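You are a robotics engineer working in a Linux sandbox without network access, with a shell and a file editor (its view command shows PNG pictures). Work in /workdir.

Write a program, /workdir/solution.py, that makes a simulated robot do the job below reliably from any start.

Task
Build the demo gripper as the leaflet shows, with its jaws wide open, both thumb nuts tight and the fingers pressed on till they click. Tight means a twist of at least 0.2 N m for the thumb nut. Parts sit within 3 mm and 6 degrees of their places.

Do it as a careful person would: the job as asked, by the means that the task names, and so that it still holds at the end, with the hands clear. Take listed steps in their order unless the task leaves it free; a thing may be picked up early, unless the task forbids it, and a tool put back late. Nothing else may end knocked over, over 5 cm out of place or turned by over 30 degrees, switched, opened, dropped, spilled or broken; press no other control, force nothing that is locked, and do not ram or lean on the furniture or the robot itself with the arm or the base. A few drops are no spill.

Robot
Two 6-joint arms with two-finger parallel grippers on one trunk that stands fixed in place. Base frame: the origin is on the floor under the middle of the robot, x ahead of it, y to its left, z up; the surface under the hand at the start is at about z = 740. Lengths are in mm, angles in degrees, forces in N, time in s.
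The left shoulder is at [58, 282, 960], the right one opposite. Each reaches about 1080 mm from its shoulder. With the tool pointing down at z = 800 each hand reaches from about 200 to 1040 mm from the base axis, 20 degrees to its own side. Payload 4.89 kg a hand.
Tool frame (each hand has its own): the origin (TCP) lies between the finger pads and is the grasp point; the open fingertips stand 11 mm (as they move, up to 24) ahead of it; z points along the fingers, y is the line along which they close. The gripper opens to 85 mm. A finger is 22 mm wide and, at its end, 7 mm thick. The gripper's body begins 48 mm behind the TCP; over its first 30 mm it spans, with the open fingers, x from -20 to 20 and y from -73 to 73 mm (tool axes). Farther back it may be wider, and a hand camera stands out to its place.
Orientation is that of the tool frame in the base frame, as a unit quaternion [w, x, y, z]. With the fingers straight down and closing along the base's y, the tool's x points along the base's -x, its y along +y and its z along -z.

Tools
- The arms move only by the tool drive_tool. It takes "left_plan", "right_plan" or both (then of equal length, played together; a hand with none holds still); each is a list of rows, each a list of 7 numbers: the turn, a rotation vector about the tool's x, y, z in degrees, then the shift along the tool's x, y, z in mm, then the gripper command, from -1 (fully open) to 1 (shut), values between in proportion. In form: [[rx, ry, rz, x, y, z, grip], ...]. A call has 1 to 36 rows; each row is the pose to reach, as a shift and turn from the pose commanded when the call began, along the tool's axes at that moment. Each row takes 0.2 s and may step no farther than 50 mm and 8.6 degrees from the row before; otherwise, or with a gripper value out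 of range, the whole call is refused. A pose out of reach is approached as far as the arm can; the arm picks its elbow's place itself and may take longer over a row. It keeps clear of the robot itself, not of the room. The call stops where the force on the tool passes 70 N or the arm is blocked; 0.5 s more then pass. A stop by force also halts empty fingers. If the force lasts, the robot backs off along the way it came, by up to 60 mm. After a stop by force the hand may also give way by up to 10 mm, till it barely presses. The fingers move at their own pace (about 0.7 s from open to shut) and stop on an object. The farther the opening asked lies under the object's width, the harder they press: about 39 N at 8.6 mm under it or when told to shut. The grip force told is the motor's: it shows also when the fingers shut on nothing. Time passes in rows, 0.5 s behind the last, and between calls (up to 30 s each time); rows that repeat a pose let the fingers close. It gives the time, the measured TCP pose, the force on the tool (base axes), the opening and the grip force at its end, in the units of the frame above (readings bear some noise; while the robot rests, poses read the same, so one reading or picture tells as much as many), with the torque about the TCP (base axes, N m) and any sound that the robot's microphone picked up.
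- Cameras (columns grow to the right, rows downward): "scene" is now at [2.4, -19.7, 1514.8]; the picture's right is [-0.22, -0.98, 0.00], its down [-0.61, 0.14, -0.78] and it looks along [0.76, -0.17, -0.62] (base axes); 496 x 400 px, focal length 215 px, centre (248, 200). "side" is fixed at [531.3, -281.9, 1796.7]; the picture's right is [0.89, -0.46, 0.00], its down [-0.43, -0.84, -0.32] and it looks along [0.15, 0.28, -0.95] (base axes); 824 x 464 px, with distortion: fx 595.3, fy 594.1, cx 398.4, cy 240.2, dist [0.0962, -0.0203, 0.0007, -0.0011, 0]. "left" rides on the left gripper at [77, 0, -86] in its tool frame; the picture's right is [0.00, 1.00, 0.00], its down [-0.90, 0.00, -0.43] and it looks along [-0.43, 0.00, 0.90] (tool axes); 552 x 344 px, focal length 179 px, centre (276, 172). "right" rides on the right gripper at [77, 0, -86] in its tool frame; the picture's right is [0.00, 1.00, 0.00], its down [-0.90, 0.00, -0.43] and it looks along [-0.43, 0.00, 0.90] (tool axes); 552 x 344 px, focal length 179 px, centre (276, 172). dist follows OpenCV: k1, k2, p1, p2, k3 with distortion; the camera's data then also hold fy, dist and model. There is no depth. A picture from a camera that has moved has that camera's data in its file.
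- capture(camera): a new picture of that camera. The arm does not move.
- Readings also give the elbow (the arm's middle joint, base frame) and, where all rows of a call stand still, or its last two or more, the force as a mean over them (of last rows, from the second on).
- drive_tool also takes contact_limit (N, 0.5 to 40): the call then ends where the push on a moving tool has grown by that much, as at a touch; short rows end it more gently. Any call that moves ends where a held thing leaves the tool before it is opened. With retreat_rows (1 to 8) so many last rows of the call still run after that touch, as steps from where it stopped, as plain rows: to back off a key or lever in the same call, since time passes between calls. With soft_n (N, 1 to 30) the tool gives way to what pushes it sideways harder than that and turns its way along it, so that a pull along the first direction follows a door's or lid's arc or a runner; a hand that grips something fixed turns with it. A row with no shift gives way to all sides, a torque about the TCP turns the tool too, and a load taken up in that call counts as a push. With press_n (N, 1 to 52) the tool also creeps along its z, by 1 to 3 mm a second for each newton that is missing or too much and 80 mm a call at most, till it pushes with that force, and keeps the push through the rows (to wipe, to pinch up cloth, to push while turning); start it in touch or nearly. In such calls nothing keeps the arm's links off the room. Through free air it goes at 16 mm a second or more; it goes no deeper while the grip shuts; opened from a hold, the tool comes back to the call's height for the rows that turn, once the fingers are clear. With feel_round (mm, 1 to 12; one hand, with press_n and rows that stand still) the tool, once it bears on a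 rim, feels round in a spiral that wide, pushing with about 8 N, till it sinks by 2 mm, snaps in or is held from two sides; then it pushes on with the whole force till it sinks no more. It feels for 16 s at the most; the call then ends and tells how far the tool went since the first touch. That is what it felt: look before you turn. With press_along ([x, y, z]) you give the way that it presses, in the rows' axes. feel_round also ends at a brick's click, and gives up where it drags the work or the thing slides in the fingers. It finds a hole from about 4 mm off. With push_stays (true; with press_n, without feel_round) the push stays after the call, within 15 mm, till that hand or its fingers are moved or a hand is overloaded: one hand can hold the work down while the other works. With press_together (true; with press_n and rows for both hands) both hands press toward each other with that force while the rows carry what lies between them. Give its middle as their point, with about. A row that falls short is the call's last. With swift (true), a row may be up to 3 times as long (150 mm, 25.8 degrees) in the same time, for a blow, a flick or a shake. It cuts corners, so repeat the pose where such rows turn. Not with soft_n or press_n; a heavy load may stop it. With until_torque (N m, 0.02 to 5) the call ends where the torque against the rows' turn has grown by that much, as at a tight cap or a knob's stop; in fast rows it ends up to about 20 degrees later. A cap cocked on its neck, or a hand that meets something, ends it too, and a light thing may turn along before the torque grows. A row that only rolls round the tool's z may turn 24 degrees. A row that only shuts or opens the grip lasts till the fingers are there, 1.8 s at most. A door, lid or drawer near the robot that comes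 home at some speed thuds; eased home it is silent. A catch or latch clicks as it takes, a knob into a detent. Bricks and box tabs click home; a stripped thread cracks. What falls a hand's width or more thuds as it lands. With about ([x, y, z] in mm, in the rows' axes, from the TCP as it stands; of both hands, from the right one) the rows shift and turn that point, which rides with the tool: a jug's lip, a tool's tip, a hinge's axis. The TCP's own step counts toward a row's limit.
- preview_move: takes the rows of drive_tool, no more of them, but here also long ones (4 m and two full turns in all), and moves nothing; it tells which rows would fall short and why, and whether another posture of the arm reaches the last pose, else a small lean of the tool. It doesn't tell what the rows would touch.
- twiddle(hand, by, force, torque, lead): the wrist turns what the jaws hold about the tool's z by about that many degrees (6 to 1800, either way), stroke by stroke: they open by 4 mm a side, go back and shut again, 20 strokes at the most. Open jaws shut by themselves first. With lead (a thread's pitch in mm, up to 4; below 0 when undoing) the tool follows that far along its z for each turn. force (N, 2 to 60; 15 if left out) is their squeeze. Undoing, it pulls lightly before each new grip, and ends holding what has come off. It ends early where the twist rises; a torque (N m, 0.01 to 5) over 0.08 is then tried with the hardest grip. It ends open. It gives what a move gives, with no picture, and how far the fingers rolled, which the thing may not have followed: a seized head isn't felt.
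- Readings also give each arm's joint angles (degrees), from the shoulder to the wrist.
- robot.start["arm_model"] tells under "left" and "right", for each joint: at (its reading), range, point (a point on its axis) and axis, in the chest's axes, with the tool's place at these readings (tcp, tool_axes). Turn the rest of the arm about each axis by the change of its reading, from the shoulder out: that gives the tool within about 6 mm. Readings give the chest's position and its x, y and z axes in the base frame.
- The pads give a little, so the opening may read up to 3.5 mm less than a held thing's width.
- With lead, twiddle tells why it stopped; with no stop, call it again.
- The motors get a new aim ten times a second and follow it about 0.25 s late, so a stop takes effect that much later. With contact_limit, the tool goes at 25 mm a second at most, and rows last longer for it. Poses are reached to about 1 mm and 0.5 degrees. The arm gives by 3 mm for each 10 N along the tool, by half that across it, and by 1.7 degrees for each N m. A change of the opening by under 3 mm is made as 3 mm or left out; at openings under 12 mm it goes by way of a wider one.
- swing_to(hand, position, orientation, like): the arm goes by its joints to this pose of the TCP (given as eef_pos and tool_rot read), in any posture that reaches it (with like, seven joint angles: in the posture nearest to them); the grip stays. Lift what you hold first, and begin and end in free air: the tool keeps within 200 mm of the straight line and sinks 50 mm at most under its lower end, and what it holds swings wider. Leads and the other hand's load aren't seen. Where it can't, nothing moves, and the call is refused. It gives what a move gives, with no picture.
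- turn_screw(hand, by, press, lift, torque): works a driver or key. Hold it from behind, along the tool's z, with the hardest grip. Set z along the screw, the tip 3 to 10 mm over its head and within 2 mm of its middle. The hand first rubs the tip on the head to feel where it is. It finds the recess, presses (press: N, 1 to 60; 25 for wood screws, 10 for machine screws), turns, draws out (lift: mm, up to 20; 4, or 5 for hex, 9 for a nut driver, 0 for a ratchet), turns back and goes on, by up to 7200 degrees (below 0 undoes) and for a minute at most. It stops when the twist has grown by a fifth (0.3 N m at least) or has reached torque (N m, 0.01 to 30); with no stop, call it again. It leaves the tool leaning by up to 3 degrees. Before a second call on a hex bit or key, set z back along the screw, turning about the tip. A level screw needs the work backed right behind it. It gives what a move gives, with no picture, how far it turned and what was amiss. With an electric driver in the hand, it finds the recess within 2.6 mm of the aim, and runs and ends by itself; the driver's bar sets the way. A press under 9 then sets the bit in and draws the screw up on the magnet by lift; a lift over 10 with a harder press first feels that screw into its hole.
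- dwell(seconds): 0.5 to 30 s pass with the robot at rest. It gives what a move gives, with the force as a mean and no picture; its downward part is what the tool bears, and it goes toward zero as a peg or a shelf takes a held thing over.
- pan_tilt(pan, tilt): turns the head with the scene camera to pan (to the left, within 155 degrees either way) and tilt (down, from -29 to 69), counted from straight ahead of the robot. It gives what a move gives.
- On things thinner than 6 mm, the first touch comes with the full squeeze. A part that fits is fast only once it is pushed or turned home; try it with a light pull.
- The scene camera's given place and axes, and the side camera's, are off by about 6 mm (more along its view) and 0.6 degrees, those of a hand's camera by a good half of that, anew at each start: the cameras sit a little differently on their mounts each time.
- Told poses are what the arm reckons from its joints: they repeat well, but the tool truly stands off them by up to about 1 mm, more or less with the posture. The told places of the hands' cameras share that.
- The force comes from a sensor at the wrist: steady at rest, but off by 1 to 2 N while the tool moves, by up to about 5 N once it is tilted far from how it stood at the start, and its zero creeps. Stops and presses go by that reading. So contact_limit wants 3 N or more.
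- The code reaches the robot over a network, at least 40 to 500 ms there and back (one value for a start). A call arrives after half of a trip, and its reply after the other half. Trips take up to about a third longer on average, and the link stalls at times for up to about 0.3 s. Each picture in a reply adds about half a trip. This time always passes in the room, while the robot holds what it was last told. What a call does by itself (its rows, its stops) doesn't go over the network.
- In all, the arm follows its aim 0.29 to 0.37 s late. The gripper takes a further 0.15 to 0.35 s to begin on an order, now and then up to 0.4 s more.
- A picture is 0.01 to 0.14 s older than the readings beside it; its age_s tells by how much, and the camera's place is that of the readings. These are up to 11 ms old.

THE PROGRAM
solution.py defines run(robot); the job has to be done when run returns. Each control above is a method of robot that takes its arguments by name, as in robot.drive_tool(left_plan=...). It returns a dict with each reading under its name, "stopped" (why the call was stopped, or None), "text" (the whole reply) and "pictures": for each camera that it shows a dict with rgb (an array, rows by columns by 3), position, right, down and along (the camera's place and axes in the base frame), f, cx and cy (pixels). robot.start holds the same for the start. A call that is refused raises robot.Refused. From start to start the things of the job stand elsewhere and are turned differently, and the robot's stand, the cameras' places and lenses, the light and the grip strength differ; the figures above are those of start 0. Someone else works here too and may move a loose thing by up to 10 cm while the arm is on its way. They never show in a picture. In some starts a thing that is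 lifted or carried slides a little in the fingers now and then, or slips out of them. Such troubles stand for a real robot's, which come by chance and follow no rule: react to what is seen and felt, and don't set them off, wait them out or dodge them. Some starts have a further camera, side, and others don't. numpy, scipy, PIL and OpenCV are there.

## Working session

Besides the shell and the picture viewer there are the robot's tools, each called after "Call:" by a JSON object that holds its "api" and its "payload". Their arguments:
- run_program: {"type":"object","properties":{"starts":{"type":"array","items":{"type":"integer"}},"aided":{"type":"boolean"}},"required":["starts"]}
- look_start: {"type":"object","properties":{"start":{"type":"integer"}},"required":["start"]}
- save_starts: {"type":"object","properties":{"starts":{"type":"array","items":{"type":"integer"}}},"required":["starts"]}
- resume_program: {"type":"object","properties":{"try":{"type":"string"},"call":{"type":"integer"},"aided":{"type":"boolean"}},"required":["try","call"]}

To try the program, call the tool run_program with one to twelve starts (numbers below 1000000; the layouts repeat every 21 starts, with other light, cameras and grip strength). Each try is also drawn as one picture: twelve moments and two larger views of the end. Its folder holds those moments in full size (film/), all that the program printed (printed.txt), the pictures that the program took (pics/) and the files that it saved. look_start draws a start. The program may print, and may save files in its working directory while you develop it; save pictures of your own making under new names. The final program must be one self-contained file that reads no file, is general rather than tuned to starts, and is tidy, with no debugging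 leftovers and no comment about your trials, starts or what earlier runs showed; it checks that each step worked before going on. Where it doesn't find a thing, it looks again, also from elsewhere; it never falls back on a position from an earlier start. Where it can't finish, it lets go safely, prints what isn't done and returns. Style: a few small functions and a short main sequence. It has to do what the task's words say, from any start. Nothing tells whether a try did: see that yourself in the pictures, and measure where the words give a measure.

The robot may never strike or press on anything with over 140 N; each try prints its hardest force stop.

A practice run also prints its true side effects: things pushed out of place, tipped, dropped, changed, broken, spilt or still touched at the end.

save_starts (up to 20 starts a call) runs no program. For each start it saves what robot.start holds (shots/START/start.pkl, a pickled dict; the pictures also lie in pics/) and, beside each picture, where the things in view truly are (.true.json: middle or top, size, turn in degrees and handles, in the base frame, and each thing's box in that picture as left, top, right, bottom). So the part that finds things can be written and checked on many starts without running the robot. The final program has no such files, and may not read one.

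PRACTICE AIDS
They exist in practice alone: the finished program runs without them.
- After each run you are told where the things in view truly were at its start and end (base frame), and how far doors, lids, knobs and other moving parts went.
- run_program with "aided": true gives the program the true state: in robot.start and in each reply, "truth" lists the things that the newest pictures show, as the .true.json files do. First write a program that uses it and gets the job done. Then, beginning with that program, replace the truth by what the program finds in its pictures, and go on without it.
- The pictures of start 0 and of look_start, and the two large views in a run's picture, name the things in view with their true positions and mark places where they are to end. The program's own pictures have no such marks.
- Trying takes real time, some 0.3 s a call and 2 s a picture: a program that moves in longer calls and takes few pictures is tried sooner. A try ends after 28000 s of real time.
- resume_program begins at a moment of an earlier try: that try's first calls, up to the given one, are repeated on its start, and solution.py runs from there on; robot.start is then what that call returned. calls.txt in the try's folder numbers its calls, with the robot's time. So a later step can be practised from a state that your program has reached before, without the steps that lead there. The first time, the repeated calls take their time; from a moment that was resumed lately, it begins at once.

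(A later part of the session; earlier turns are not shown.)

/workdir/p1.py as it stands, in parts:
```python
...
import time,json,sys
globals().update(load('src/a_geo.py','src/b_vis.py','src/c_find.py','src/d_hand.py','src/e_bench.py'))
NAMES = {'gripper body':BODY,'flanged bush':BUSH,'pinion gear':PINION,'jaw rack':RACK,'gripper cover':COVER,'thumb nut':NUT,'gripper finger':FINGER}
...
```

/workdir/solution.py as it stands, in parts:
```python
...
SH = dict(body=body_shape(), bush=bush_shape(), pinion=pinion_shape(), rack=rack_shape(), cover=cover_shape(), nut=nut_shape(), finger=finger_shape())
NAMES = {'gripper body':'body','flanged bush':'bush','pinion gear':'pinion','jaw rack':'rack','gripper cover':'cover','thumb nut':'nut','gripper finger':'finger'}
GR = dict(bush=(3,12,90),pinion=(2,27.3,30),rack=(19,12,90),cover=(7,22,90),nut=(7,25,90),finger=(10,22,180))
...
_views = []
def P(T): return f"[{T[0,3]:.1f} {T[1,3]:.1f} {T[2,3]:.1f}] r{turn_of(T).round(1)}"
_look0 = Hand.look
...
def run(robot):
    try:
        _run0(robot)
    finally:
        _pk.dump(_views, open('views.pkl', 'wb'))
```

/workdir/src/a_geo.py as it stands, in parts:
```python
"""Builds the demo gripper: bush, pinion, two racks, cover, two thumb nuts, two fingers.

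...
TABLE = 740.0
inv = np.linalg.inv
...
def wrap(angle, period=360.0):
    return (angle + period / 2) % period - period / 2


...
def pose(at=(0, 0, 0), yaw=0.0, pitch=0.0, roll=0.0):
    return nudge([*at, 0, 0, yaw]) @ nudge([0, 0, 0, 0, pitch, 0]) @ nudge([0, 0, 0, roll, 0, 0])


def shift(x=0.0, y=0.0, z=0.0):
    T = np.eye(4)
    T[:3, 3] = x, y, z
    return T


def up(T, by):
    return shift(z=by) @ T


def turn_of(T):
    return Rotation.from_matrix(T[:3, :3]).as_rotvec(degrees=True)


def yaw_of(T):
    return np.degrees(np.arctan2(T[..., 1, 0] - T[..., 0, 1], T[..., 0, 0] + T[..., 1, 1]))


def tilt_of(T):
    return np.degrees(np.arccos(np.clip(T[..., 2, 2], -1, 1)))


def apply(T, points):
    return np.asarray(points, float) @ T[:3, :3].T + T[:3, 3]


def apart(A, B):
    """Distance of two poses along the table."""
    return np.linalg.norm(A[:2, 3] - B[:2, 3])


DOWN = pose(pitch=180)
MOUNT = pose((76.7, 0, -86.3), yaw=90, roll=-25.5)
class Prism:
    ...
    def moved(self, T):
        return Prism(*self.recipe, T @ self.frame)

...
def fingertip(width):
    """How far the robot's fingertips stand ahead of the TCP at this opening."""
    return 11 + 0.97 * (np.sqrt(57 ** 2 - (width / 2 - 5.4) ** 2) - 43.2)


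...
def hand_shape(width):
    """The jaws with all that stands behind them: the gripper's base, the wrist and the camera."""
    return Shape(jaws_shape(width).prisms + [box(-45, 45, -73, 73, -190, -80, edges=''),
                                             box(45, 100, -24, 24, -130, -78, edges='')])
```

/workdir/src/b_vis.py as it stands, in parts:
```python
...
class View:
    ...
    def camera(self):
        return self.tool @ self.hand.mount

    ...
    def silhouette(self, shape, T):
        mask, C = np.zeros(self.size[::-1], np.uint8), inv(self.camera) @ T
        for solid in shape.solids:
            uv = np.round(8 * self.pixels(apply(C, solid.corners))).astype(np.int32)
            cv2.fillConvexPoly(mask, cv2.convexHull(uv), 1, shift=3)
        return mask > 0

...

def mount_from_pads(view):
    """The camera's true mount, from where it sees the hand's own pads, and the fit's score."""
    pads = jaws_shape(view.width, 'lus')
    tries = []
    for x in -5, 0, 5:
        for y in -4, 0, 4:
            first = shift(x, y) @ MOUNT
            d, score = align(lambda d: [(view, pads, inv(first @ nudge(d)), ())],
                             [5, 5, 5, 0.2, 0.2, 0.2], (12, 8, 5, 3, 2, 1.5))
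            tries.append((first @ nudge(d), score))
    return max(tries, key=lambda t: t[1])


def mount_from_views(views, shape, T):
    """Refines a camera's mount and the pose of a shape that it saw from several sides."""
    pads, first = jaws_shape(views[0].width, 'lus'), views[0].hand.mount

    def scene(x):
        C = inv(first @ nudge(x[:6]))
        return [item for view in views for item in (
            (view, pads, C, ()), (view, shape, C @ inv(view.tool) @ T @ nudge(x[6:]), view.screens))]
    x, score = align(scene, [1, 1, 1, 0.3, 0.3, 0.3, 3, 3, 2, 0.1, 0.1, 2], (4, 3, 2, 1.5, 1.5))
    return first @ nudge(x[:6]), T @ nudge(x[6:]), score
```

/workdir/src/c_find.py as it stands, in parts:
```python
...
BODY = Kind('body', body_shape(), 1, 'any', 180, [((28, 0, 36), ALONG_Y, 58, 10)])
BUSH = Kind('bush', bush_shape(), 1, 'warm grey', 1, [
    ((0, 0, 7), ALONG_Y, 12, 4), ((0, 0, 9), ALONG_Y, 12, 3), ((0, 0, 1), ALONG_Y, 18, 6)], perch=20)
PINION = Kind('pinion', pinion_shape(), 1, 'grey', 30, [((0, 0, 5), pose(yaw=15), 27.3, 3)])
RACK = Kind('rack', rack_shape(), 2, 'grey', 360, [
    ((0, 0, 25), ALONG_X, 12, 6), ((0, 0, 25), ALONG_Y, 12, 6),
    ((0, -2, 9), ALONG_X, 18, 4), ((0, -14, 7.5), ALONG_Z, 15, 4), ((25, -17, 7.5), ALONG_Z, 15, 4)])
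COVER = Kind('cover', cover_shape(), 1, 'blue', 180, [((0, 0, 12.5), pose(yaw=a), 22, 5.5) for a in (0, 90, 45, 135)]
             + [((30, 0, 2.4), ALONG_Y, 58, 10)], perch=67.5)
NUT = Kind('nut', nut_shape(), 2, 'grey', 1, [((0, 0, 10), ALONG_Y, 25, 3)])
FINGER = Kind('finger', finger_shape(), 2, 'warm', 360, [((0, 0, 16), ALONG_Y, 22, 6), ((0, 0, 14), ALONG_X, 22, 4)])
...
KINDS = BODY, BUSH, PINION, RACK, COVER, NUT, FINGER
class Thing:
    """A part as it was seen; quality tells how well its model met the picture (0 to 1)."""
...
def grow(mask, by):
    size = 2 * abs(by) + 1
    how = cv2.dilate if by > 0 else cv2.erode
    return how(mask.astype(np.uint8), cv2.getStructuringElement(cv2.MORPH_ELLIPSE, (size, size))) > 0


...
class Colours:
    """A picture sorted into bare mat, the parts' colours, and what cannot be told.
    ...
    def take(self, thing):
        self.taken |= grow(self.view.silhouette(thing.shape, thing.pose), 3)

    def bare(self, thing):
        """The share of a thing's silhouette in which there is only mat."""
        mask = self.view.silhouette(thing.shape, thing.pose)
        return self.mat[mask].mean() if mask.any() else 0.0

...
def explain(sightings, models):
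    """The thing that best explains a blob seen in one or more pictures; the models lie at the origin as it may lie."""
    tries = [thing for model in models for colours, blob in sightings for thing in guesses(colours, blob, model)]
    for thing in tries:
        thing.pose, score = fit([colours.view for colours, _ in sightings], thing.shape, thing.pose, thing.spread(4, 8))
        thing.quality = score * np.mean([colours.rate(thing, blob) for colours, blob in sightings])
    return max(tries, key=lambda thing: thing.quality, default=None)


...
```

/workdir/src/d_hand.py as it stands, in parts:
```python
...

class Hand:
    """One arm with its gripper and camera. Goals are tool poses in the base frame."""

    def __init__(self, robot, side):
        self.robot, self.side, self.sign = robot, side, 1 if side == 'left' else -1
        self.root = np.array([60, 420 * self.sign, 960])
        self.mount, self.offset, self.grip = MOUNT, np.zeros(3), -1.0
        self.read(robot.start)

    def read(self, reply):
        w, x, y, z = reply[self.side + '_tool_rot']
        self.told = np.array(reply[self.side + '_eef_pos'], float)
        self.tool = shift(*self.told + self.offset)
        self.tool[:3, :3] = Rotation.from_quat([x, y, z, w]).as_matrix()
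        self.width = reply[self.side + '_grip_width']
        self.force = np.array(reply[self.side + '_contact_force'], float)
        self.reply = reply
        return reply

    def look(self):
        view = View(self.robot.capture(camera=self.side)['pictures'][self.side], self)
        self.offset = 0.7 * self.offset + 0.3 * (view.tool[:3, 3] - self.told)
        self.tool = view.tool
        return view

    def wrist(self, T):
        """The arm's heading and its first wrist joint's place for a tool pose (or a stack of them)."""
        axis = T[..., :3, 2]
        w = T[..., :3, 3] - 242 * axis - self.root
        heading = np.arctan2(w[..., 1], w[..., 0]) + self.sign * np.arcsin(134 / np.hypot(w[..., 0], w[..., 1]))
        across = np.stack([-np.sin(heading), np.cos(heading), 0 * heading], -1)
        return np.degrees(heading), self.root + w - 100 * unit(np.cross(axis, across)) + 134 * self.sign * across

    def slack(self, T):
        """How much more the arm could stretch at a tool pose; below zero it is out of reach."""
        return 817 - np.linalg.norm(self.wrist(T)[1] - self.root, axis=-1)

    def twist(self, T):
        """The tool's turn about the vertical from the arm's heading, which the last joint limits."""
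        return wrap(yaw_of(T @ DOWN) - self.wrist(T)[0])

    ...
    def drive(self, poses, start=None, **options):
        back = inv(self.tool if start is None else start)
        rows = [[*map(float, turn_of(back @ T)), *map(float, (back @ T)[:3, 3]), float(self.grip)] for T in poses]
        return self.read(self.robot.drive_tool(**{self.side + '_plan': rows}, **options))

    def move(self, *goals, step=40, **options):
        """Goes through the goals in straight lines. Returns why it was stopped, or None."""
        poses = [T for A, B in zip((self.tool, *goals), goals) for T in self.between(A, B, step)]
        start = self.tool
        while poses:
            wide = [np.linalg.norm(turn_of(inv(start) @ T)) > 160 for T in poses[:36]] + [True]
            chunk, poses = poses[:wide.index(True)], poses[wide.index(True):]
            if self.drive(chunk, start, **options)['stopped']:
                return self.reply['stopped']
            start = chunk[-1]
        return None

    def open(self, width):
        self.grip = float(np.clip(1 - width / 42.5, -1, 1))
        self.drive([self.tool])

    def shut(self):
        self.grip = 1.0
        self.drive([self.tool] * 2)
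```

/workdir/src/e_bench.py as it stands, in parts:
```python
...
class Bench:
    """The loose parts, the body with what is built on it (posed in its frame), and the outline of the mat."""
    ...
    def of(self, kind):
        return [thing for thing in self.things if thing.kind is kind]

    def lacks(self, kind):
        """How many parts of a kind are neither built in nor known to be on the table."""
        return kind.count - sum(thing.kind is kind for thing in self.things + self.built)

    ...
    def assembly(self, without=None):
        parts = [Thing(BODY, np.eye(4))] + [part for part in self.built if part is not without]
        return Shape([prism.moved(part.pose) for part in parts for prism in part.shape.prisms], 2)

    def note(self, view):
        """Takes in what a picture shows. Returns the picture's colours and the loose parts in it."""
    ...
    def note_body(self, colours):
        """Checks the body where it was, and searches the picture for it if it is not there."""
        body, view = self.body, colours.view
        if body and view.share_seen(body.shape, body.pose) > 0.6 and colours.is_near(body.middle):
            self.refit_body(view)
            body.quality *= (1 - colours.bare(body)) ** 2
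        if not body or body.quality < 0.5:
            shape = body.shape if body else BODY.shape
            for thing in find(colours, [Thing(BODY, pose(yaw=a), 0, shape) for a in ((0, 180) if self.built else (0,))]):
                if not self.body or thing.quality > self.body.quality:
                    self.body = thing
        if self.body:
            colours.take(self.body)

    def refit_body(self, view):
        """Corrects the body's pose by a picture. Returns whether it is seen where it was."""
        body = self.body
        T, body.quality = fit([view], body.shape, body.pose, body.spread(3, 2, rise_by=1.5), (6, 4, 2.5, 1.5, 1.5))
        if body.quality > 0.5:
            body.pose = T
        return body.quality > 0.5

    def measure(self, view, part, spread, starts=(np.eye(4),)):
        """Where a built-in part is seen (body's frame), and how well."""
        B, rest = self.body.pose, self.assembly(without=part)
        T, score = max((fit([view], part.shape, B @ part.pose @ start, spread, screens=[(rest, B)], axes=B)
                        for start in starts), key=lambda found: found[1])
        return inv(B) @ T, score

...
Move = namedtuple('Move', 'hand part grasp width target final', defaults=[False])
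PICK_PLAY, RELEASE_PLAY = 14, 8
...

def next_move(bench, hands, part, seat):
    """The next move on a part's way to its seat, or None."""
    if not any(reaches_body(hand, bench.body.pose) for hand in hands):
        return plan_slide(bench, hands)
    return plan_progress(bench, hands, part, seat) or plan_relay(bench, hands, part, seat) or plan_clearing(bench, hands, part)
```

```bash
cd /workdir && python3 - <<'E'
s=open('src/d_hand.py').read()
s=s.replace('''class Hand:
    """One arm with its gripper and camera. Goals are tool poses in the base frame."""
''','''class Setback(Exception):
    """A step went wrong; a fresh look and another try may mend it."""


class Hand:
    """One arm with its gripper and camera. Goals are tool poses in the base frame.

    load is the part that it holds, posed in the tool frame, and job the move that it was taken for.
    """
''')
s=s.replace('''        self.mount, self.offset, self.grip = MOUNT, np.zeros(3), -1.0
''','''        self.park = pose((520, 560 * self.sign, 1000)) @ DOWN
        self.mount, self.offset, self.grip = MOUNT, np.zeros(3), -1.0
        self.load, self.job, self.heard = None, None, ''
''')
s=s.replace('''        self.force = np.array(reply[self.side + '_contact_force'], float)
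        self.reply = reply
        return reply
''','''        self.torque = np.array(reply[self.side + '_torque'], float)
        self.heard += str(reply.get('heard', ''))
        return reply['stopped']
''')
s=s.replace('''            if self.drive(chunk, start, **options)['stopped']:
                return self.reply['stopped']
''','''            if stopped := self.drive(chunk, start, **options):
                return stopped
''')
s=s.replace('''    def open(self, width):
        self.grip = float(np.clip(1 - width / 42.5, -1, 1))
        self.drive([self.tool])
''','''    def aim_jaws(self, width):
        """Sets the opening that the jaws take during the next move."""
        self.grip = float(np.clip(1 - width / 42.5, -1, 1))

    def open(self, width):
        self.aim_jaws(width)
        self.drive([self.tool])
''')
s+='''
    def lookout(self, point, turn=0):
        """A pose from which to look down at a point, leaning back as far as the reach asks for."""
        heading = self.wrist(shift(*point) @ DOWN)[0]
        poses = [pose(point, heading, -lean) @ pose(yaw=turn) @ DOWN @ shift(z=-115) for lean in range(0, 50, 10)]
        return next((T for T in poses if min(self.slack(T), self.slack(up(T, 50))) > 10), poses[-1])

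    def refit_load(self, view):
        """Corrects the pose of the held part, which may have slid between the pads, and screens it in the view."""
        load, spin = self.load, 0 if self.load.kind.period == 1 else 2
        middle = shift(*load.middle)
        starts = [(np.eye(4), [1.5, 0.3, 0.5, 0.5, 2, spin], 0.04)] + [
            (middle @ pose((x, 0, z), pitch=pitch) @ inv(middle), [2, 0.3, 2, 0.5, 5, spin], 0)
            for x, z, pitch in ((0, 0, 0), (0, 4, 0), (4, 2, 0), (-4, 2, 0), (0, 2, 10), (0, 2, -10))]
        fits = [(*fit([view], load.shape, view.tool @ start @ load.pose, spread, axes=view.tool), favour)
                for start, spread, favour in starts]
        T, load.quality, _ = max(fits, key=lambda found: found[1] + found[2])
        load.pose = inv(view.tool) @ T
        view.screens.append((load.shape, T))
'''
open('src/d_hand.py','w').write(s)
E
cat > src/f_job.py <<'E'


# ---------------------------------------------------------------- the work

# entry: how far above its seat a part first meets the body; near: from where it goes home once let go, turned or pressed
Step = namedtuple('Step', 'name kind seat entry near')
STEPS = [Step('bush', BUSH, shift(z=47), 11.3, 5),
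         Step('pinion', PINION, shift(z=49), 9.3, 4),
         Step('first rack', RACK, pose((-49.2, 0, 45)), 14.5, 2.5),
         Step('second rack', RACK, pose((49.2, 0, 45), 180), 14.5, 2.5),
         Step('cover', COVER, shift(z=60), 22, 4),
         Step('first thumb nut', NUT, shift(0, 37.1, 65), 13.2, 8),
         Step('second thumb nut', NUT, shift(0, -37.1, 65), 13.2, 8),
         Step('first finger', FINGER, pose((-49.2, 0, 65.5)), 16.5, 8),
         Step('second finger', FINGER, pose((49.2, 0, 65.5), 180), 16.5, 8)]
PINION_RADIUS, THREAD_LENGTH, NUT_TORQUE = 12, 5, 0.3


class Builder:
    """Both hands at work on the bench."""

    def __init__(self, robot):
        self.robot, self.bench = robot, Bench()
        self.hands = [Hand(robot, side) for side in ('left', 'right')]

    # moving

    def go(self, hand, *goals, **options):
        """Moves a hand. Returns whether a touch that was asked for ended the move."""
        stopped = hand.move(*goals, **options)
        if hand.load and (hand.width < hand.job.width - 5 or 'left the tool' in (stopped or '')):
            self.lose_load(hand)
        if stopped and 'contact_limit' not in options:
            raise Setback(f'the {hand.side} hand was stopped: {stopped}')
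        if not stopped and np.linalg.norm(hand.tool[:3, 3] - goals[-1][:3, 3]) > 6:
            raise Setback(f'the {hand.side} hand fell short of its goal')
        return bool(stopped)

    def lose_load(self, hand):
        kind, below = hand.load.kind, apply(hand.tool, hand.load.middle)[:2]
        hand.load = None
        self.bench.shaken.add(kind)
        self.bench.loose.append(Thing(kind, pose((*below, TABLE))))
        raise Setback(f'the {kind.name} slipped out of the {hand.side} hand')

    def raised(self, hand, T):
        """The pose T, lifted till the hand and its load pass over everything."""
        lowest = hand_shape(20).lowest(T)
        if hand.load:
            lowest = min(lowest, hand.load.shape.lowest(T @ hand.load.pose))
        return up(T, max(0, self.bench.ceiling - lowest))

    def travel(self, hand, goal):
        """Takes a hand over everything to a goal, once the other hand is out of the way."""
        for other in self.hands:
            if other is not hand and apart(other.tool, other.park) > 20:
                self.go(other, self.raised(other, other.tool), other.park)
        self.go(hand, self.raised(hand, hand.tool), self.raised(hand, goal), goal)

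    def nearest_hand(self, point):
        """The hand that reaches a point best; the one at work is kept if it reaches it well."""
        above = pose((*point[:2], TABLE + 150)) @ DOWN
        return max(self.hands, key=lambda hand: min(hand.slack(above), 40) + (apart(hand.tool, hand.park) > 20))

    # looking

    def look_at(self, hand, point, turn=0):
        hand.aim_jaws(85)
        self.travel(hand, self.raised(hand, hand.lookout(point, turn)))
        return hand.look()

    def survey(self, kinds, least=0):
        """Looks over the table from one place after another, till all parts of these kinds are known."""
        stations = [(hand, pose((760, y * hand.sign, 930), -90 * hand.sign) @ DOWN)
                    for hand in self.hands for y in (400, 220, 40)]
        stations += [(hand, hand.lookout((x, y * hand.sign, TABLE + 80))) for hand in self.hands[::-1]
                     for x, y in ((700, 100), (900, 100), (900, 400), (700, 400))]
        for count, (hand, T) in enumerate(stations):
            if count >= least and all(self.bench.lacks(kind) <= 0 for kind in kinds):
                return
            hand.aim_jaws(85)
            self.travel(hand, T)
            view = hand.look()
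            if hand.mount is MOUNT:
                hand.mount = mount_from_pads(view)[0]
            self.bench.note(view)

    def calibrate(self, hand):
        """Finds the camera's mount more closely, from three looks at a large part."""
        thing = max(self.bench.of(BODY) + self.bench.of(COVER), key=lambda thing: hand.slack(thing.pose @ DOWN))
        views = [self.look_at(hand, thing.middle, turn) for turn in (-90, 0, 90)]
        T, _ = fit(views, thing.shape, thing.pose, thing.spread(4, 3), (8, 5, 3, 2))
        mount, T, score = mount_from_views(views, thing.shape, T)
        if score < 0.45:
            self.bench.note(views[-1])
            raise Setback(f'the {thing.kind.name} is not where it was seen')
        hand.mount, thing.pose = mount, T

    def prepare(self):
        self.survey(KINDS, least=6)
        if not self.bench.body:
            raise Setback('the body was not found')
        for hand in self.hands[::-1]:
            self.calibrate(hand)

    def locate(self, kind):
        """A loose part of this kind, just seen from close by."""
        bench = self.bench
        for _ in range(6):
            if not bench.of(kind):
                self.survey([kind])
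            if not bench.of(kind):
                break
            guess = max(bench.of(kind), key=lambda thing: thing.quality)
            guess.quality, hand = 0, self.nearest_hand(guess.middle)
            _, seen = bench.note(self.look_at(hand, guess.middle))
            bench.loose = [thing for thing in bench.loose if thing is not guess]
            for part in seen:
                if part.kind is kind and np.linalg.norm(part.middle - guess.middle) < 30:
                    if kind not in bench.shaken or self.examine(hand, part):
                        return part
                elif part.kind is kind and part.quality > 0.4 and not bench.of(kind):
                    bench.loose.append(part)
        bench.shaken.add(kind)
        raise Setback(f'no {kind.name} was found')

    def examine(self, hand, part):
        """Tells from three sides how a part lies that may have fallen over. Returns whether it could."""
        sightings = []
        for turn in -90, 0, 90:
            colours = Colours(self.look_at(hand, part.middle, turn))
            for other in self.bench.things:
                if other is not part:
                    colours.take(other)
            outline = grow(colours.view.silhouette(part.shape, part.pose), 3)
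            blobs = [blob for colour in part.kind.colours.split() for blob, _ in colours.blobs(colour) if blob[outline].any()]
            if blobs:
                sightings.append((colours, np.any(blobs, 0)))
        best = explain(sightings, [Thing(part.kind, rest) for rest in part.kind.rests])
        if best and best.quality > 0.25:
            part.pose, part.quality = best.pose, best.quality
            return True
        return False

    # handling

    def pick(self, move):
        """Looks at the part once more from just before it, then takes hold of it."""
        hand, part, grasp = move.hand, move.part, move.grasp
        nearest = apply(inv(grasp), part.shape.corners)[:, 2].min()
        before = grasp @ shift(z=min(-45, nearest - fingertip(move.width) - 6))
        hand.aim_jaws(move.width + PICK_PLAY)
        self.travel(hand, part.pose @ before)
        view = hand.look()
        others = [(thing.shape, thing.pose) for thing in self.bench.things if thing is not part]
        T, score = fit([view], part.shape, part.pose, part.spread(3, 3), (6, 4, 2.5, 1.5, 1.5), others)
        if score < 0.35 or Colours(view).bare(Thing(part.kind, T, shape=part.shape)) > 0.3:
            raise Setback(f'the {part.kind.name} is no longer where it was seen')
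        part.pose = T
        self.go(hand, T @ before)
        if self.go(hand, T @ grasp, step=5, contact_limit=8) and np.linalg.norm((hand.tool - T @ grasp)[:3, 3]) > 2.5:
            raise Setback(f'the hand met something on its way to the {part.kind.name}')
        hand.shut()
        if abs(hand.width - move.width) > 3:
            self.bench.shaken.add(part.kind)
            raise Setback(f'the {part.kind.name} is not between the pads as it should be')
        if part is not self.bench.body:
            self.bench.loose.remove(part)
            hand.load, hand.job, hand.heard = Thing(part.kind, inv(grasp)), move._replace(part=Thing(part.kind, T)), ''

    def let_go(self, hand):
        hand.load = None
        hand.open(hand.width + RELEASE_PLAY)
        self.go(hand, self.raised(hand, hand.tool))

    def set_down(self, hand, target):
        """Lays the held part on the mat, by touch."""
        kind = hand.load.kind
        self.travel(hand, up(target @ inv(hand.load.pose), 25))
        hand.refit_load(hand.look())
        goal = target @ inv(hand.load.pose)
        self.go(hand, up(goal, 10))
        self.go(hand, up(goal, -1.5), step=2, contact_limit=5)
        self.bench.loose.append(Thing(kind, target))
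        self.let_go(hand)

    def slide_body(self, move):
        self.go(move.hand, move.target @ move.grasp, step=8)
        self.bench.body.pose = move.target
        self.let_go(move.hand)
        self.check_body()

    def check_body(self):
        """Makes sure of the body's place, searching for it if it has been moved."""
        body = self.bench.body
        self.bench.note(self.look_at(self.nearest_hand(body.middle), body.middle))
        if self.bench.body is body and body.quality < 0.4:
            self.survey([], least=6)

    # building

    def install(self, step):
        """Brings a part to its seat, by way of other places where it has to be."""
        for _ in range(10):
            move = next_move(self.bench, self.hands, self.locate(step.kind), step.seat)
            if not move:
                break
            self.pick(move)
            if move.final:
                return self.mount(move.hand, step)
            if move.part is self.bench.body:
                self.slide_body(move)
            else:
                self.set_down(move.hand, move.target)
        raise Setback(f'the {step.kind.name} cannot be got at')

    def mount(self, hand, step):
        """Carries the held part over its seat, lowers it, makes it fast and lets go."""
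        bench = self.bench
        turn = inv(bench.body.pose @ step.seat) @ hand.job.target
        self.travel(hand, self.raised(hand, hand.job.target @ inv(hand.load.pose)))
        for _ in range(3):
            inward = self.inward_of(step, self.look_over_seat(hand))
            seat = step.seat @ shift(inward) @ turn
            self.go(hand, up(bench.body.pose @ seat @ inv(hand.load.pose), step.entry + 7), step=15)
            self.look_over_seat(hand)
            goal = bench.body.pose @ seat @ inv(hand.load.pose)
            self.go(hand, up(goal, step.entry + 3))
            if self.lower(hand, goal, step.near) and (step.kind is not FINGER or self.press_on(hand)):
                break
            self.go(hand, self.raised(hand, hand.tool), step=15)
        else:
            raise Setback(f'the {step.name} does not go on')
        if inward > 0.7:
            self.go(hand, shift(*-inward * (bench.body.pose @ step.seat)[:3, 0]) @ hand.tool, step=1)
        self.let_go(hand)
        bench.built.append(Thing(step.kind, step.seat @ turn if step.kind is not NUT else up(step.seat, THREAD_LENGTH)))
        bench.body.shape = bench.assembly()
        self.confirm(hand, bench.built[-1])

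    def look_over_seat(self, hand):
        """Finds the held part and the body in one picture."""
        view = hand.look()
        hand.refit_load(view)
        if hand.load.quality < 0.3 or tilt_of(hand.job.grasp @ hand.load.pose) > 12:
            raise Setback(f'the {hand.load.kind.name} has slid too far between the pads')
        if not self.bench.refit_body(view):
            raise Setback('the body is not where it was seen')
        return view

    def inward_of(self, step, view):
        """How far inward from its outer end a rack meshes with the pinion, or a finger finds its rack."""
        bench = self.bench
        racks = [part for part in bench.built if part.kind is RACK]
        if step.kind is RACK:
            pinion = next(part for part in bench.built if part.kind is PINION)
            T, _ = bench.measure(view, pinion, [0.3, 0.3, 0.5, 0, 0, 5], [pose(yaw=a) for a in (-10, 0, 10)])
            turn = wrap(yaw_of(T), 30)
            return max(0, PINION_RADIUS * np.radians(turn + 30 * (turn < -4.5 and not racks)))
        if step.kind is FINGER:
            rack = min(racks, key=lambda rack: apart(rack.pose, step.seat))
            T, score = bench.measure(view, rack, [2, 0.3, 0.5, 0, 0, 0], [shift(x) for x in (0, 4, 8)])
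            return max(0, (inv(rack.pose) @ T)[0, 3]) if score > 0.4 else 0
        return 0

    def lower(self, hand, goal, near):
        """Lowers the held part by touch, feeling round if it stands on a rim. Returns whether it got near its seat."""
        def height():
            return hand.tool[2, 3] - goal[2, 3]

        for _ in range(3):
            before = height()
            if not self.go(hand, up(goal, -1.5), step=1.5, contact_limit=6) or height() < near:
                return True
            if before - height() < 0.7:
                break
        hand.drive([hand.tool] * 6, press_n=8, feel_round=3)
        return height() < near

    def press_on(self, hand):
        """Presses a finger till it clicks. Returns whether it did, or else holds against a light pull."""
        for force in 30, 45:
            if 'snap' not in hand.heard:
                hand.drive([hand.tool] * 10, press_n=force)
        return 'snap' in hand.heard

    def confirm(self, hand, part):
        """Checks by eye that a part sits where it should."""
        view = hand.look()
        self.bench.refit_body(view)
        T, score = self.bench.measure(view, part, part.spread(1, 3, 1, 1.5))
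        error = inv(part.pose) @ T
        if score < 0.3 or np.linalg.norm(error[:3, 3]) > 2.8 or tilt_of(error) > 5:
            print(f'The {part.kind.name} does not seem to sit in its place.')

    def tighten(self, step):
        """Runs a nut down its stud, and twists it till the torque is felt."""
        bench = self.bench
        nut = min((part for part in bench.built if part.kind is NUT), key=lambda part: apart(part.pose, step.seat))
        hand = self.nearest_hand(apply(bench.body.pose, step.seat[:3, 3]))

        def hold(T):
            grasps = [T @ pose((0, 0, 7.5), yaw) @ DOWN @ shift(z=-fingertip(25)) for yaw in (90, -90)]
            return min(grasps, key=lambda G: abs(hand.twist(G)))

        hand.aim_jaws(25 + RELEASE_PLAY)
        self.travel(hand, up(hold(bench.body.pose @ nut.pose), 22))
        if not bench.refit_body(hand.look()):
            raise Setback('the body is not where it was seen')
        self.go(hand, up(hold(bench.body.pose @ nut.pose), 22))
        if self.go(hand, hold(bench.body.pose @ nut.pose), step=3, contact_limit=8):
            raise Setback('the hand met something on its way to the nut')
        for _ in range(5):
            stopped = hand.read(self.robot.twiddle(hand=hand.side, by=1800, force=15, torque=NUT_TORQUE, lead=1.0))
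            if stopped:
                break
        nut.pose = step.seat
        bench.body.shape = bench.assembly()
        hand.aim_jaws(25 + RELEASE_PLAY)
        self.go(hand, up(hand.tool, 22), step=10)
        self.go(hand, up(hold(bench.body.pose @ nut.pose), 22))
        self.confirm(hand, nut)
        self.go(hand, up(hold(bench.body.pose @ nut.pose), 22))
        self.go(hand, hold(bench.body.pose @ nut.pose), step=3, contact_limit=8)
        hand.shut()
        idle = hand.torque[2]
        hand.drive([hand.tool @ pose(yaw=a) for a in range(1, 31)], until_torque=NUT_TORQUE)
        print('twist', hand.torque[2] - idle)
        self.let_go(hand)
        self.confirm(hand, nut)

    # getting over setbacks

    def empty_hands(self):
        for hand in self.hands:
            if hand.load:
                self.set_down(hand, hand.job.part.pose)
            elif hand.grip > 0.99:
                self.let_go(hand)

    def persist(self, job, *arguments):
        """Does a job, trying again after setbacks. Returns whether it was done."""
        for attempt in range(8):
            try:
                if attempt:
                    self.empty_hands()
                    if self.bench.body:
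                        self.check_body()
                job(*arguments)
                return True
            except (Setback, self.robot.Refused) as why:
                print('Setback:', why)
        return False

    def withdraw(self):
        self.empty_hands()
        for hand in self.hands:
            self.go(hand, self.raised(hand, hand.tool), hand.park)


def run(robot):
    builder = Builder(robot)
    jobs = [('finding the parts', builder.prepare)]
    for step in STEPS:
        jobs.append(('fitting the ' + step.name, builder.install, step))
        if step.kind is NUT:
            jobs.append(('tightening the ' + step.name, builder.tighten, step))
    while jobs and builder.persist(*jobs[0][1:]):
        jobs.pop(0)
    builder.persist(builder.withdraw)
    print('Not done: ' + ', '.join(job[0] for job in jobs) if jobs else 'The gripper is built.')
E
cat > src/z_dev.py <<'E'


import pickle as _pk, time as _time, traceback as _tb
np.set_printoptions(precision=2, suppress=True, linewidth=200)
_views, _log, _st = [], [], dict(depth=0, t=0.0, truth=None, calls=0)
def P(T): return f"[{T[0,3]:.1f} {T[1,3]:.1f} {T[2,3]:.1f}] r{turn_of(T).round(1)}"
def L(*a): _log.append(f"{_st['t']:6.1f} #{_st['calls']:<3d} " + '  ' * _st['depth'] + ' '.join(map(str, a)))
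def _s(x):
    if isinstance(x, Hand): return x.side
    if isinstance(x, Thing): return f"<{x.kind.name} {P(x.pose)} q{x.quality:.2f}>"
    if isinstance(x, Kind): return x.name
    if isinstance(x, Step): return x.name
    if isinstance(x, Move): return f"Move({x.hand.side} {_s(x.part)} w{x.width} lean {180-tilt_of(x.part.pose@x.grasp):.0f}/{180-tilt_of(x.target@x.grasp):.0f} twist {x.hand.twist(x.part.pose@x.grasp):.0f}/{x.hand.twist(x.target@x.grasp):.0f} G{P(x.grasp)} -> {P(x.target)} {x.final})"
    if isinstance(x, View): return f"view{x.n}"
    if isinstance(x, np.ndarray) and x.shape == (4, 4): return P(x)
    if isinstance(x, (list, tuple)): return '(' + ', '.join(map(_s, x)) + ')' if len(x) < 12 else '(...)'
    if isinstance(x, float): return f"{x:.2f}"
    if isinstance(x, np.ndarray): return str(x)
    if isinstance(x, (Bench, Builder, Colours, Shape)) or callable(x): return '.'
    return str(x)
def _trace(owner, name, after=None, args=True):
    f = owner[name] if isinstance(owner, dict) else getattr(owner, name)
    def g(*a, **k):
        L(name, *(map(_s, a) if args else ())); _st['depth'] += 1; t0 = _time.process_time()
        try:
            r = f(*a, **k)
            if r is not None or after: L('->', _s(r) if r is not None else '', after(*a) if after else '', f'({_time.process_time()-t0:.1f}s)' if _time.process_time()-t0 > 3 else '')
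            return r
        except Setback as e:
            if not getattr(e, 'told', 0): L('!! SETBACK', e); e.told = 1
            raise
        finally: _st['depth'] -= 1
    if isinstance(owner, dict): owner[name] = g
    else: setattr(owner, name, g)
for _n in 'survey locate examine pick set_down slide_body check_body install mount inward_of press_on confirm tighten empty_hands withdraw'.split(): _trace(Builder, _n)
_trace(Builder, 'calibrate', lambda b, h: P(inv(MOUNT) @ h.mount))
_trace(Builder, 'lower', lambda b, h, goal, near: P(inv(goal) @ h.tool))
_trace(Hand, 'refit_load', lambda h, v: f"{P(h.job.grasp @ h.load.pose)} q{h.load.quality:.2f}")
_trace(Bench, 'refit_body', lambda b, v: _s(b.body))
_trace(Bench, 'measure', args=False); _trace(Bench, 'note', args=False)
_trace(globals(), 'next_move', args=False); _trace(globals(), 'mount_from_pads', args=False); _trace(globals(), 'mount_from_views', args=False)
_fit0 = fit
def fit(views, shape, T, *a, **k):
    r = _fit0(views, shape, T, *a, **k)
    import sys
    if sys._getframe(1).f_code.co_name == 'pick': L('prefit', P(inv(T) @ r[0]), round(r[1], 2))
    return r
_N = {'gripper body': 'body', 'flanged bush': 'bush', 'pinion gear': 'pinion', 'jaw rack': 'rack', 'gripper cover': 'cover', 'thumb nut': 'nut', 'gripper finger': 'finger'}
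class _Robot:
    def __init__(s, r): s._r, s.start, s.Refused = r, r.start, r.Refused
    def __getattr__(s, name):
        def call(**k):
            o = getattr(s._r, name)(**k); _st['calls'] += 1; _st['t'] = o.get('time', _st['t']); _st['truth'] = o.get('truth')
            if name != 'capture':
                side = k.get('hand') or ('left' if 'left_plan' in k else 'right')
                opts = {a: b for a, b in k.items() if not a.endswith('_plan') and a != 'hand'}
                ex = {a: b for a, b in o.items() if not a.startswith(('left_', 'right_', 'chest', 'head')) and a not in ('text', 'pictures', 'time', 'truth', 'stopped')}
                if o['stopped'] or ex or opts or len(k.get(side + '_plan', ())) <= 2 and k[side + '_plan'][0][:6] == [0] * 6:
                    L(' .', name[:5], side[0], opts, 'at', o[side + '_eef_pos'], 'F', o[side + '_contact_force'], 'M', o[side + '_torque'], 'w', o[side + '_grip_width'], str(o['stopped'] or '')[:110], ex or '')
                if 'feel_round' in k: L('   ', o['text'][-300:].replace('\n', ' | '))
            else: _st['pic'] = o['pictures'][k['camera']]
            return o
        return call
_look0 = Hand.look
def _look(self):
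    v = _look0(self); v.n = len(_views); pic = dict(_st['pic']); pic['rgb'] = cv2.imencode('.png', np.asarray(pic['rgb']))[1]
    _views.append(dict(pic=pic, side=self.side, width=self.width, mount=self.mount, time=_st['t'], truth=_st['truth'], load=self.load and (self.load.kind.name, self.load.pose), tag=''))
    odd = [f"{_N[t['name']]} {t['centre']} y{t['yaw']} t{t['tilt']}" for t in _st['truth'] or [] if t['name'] in _N and (t['tilt'] > 2 or self.load and _N[t['name']] == self.load.kind.name)]
    L(f'look view{v.n}', self.side[0], P(v.tool), 'TRUE' if odd else '', *odd)
    return v
Hand.look = _look
_run0 = run
def run(robot):
    try:
        _run0(_Robot(robot))
    except BaseException:
        L(_tb.format_exc()); raise
    finally:
        print('robot time', _st['t'], 'calls', _st['calls'], 'cpu', round(_time.process_time()))
        _pk.dump(_views, open('views.pkl', 'wb')); open('log.txt', 'w').write('\n'.join(_log) + '\n')
E
cat > mk.sh <<'E'
#!/bin/bash
cd /workdir; cat src/a_geo.py src/b_vis.py src/c_find.py src/d_hand.py src/e_bench.py src/f_job.py "$@" > solution.py; python3 -c "import runpy; runpy.run_path('solution.py')"; wc -l solution.py
E
cat > ld.py <<'E'
import pickle,glob,cv2,numpy as np
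def views(run):
    V=pickle.load(open(f'runs/{run}/views.pkl','rb'))
    for v in V:
        if v['pic']['rgb'].ndim<3: v['pic']['rgb']=cv2.imdecode(v['pic']['rgb'],1)
    return V
def bgr(v): return np.ascontiguousarray(v['pic']['rgb'][...,::-1])
def sheet(ims,out,cols,sc=1,names=None):
    ims=[cv2.resize(i,None,fx=sc,fy=sc,interpolation=cv2.INTER_CUBIC) if sc!=1 else i.copy() for i in ims]
    if names:
        for i,n in zip(ims,names): cv2.putText(i,str(n),(3,14),0,0.5,(0,255,255),1)
    h=max(i.shape[0] for i in ims); w=max(i.shape[1] for i in ims)
    ims=[cv2.copyMakeBorder(i,0,h-i.shape[0],0,w-i.shape[1],0) for i in ims]
    while len(ims)%cols: ims.append(np.zeros_like(ims[0]))
    cv2.imwrite(out,np.vstack([np.hstack(ims[i:i+cols]) for i in range(0,len(ims),cols)]))
E
./mk.sh src/z_dev.py
```

```text
1441 solution.py
```

Call:
{"api": "run_program", "payload": {"starts": [11], "aided": true}}

```text
start 11: the program ran to its end; ended at 1218 s after 432 calls; force stops 0; side effects: gripper nut0 on the floor; picture: runs/011_start11/film.png
truly, at the start (base frame, mm): gripper body middle [725.0, 32.0, 779.0], turned 151.0 degrees; flanged bush middle [732.0, 351.0, 746.0], turned 49.0 degrees; pinion gear middle [801.0, 221.0, 745.0], turned -41.0 degrees; jaw rack middle [649.0, 278.0, 759.0], turned -79.0 degrees; jaw rack middle [650.0, 162.0, 759.0], turned -13.0 degrees; gripper cover middle [843.0, 363.0, 750.0], turned -60.0 degrees; thumb nut middle [782.0, 160.0, 747.0], turned 150.0 degrees; gripper finger middle [597.0, 97.0, 771.0], turned 137.0 degrees; thumb nut middle [691.0, -197.0, 747.0], turned 99.0 degrees; gripper finger middle [911.0, 108.0, 771.0], turned -98.0 degrees
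truly, at the end (base frame, mm): gripper body middle [724.0, 32.0, 779.0], turned 150.0 degrees; flanged bush middle [703.0, 44.0, 792.0], turned 87.0 degrees; pinion gear middle [724.0, 31.0, 791.0], turned -30.0 degrees; jaw rack middle [748.0, 26.0, 802.0], turned 150.0 degrees; jaw rack middle [699.0, 37.0, 802.0], turned -30.0 degrees; gripper cover middle [724.0, 32.0, 809.0], turned -30.0 degrees; thumb nut middle [1145.0, 4076.0, 13.0], turned 100.0 degrees; gripper finger middle [597.0, 97.0, 771.0], turned 137.0 degrees; thumb nut middle [706.0, 0.0, 812.0], turned 65.0 degrees; gripper finger middle [911.0, 108.0, 771.0], turned -98.0 degrees
Setback: the cover slipped out of the left hand
Setback: the nut slipped out of the left hand
twist 0.009999999999999995
Setback: the nut slipped out of the left hand
Setback: the nut slipped out of the left hand
Setback: no nut was found
Setback: no nut was found
Setback: no nut was found
Setback: no nut was found
Setback: no nut was found
Setback: no nut was found
Not done: fitting the second thumb nut, tightening the second thumb nut, fitting the first finger, fitting the second finger
robot time 1218.3 calls 432 cpu 91
```

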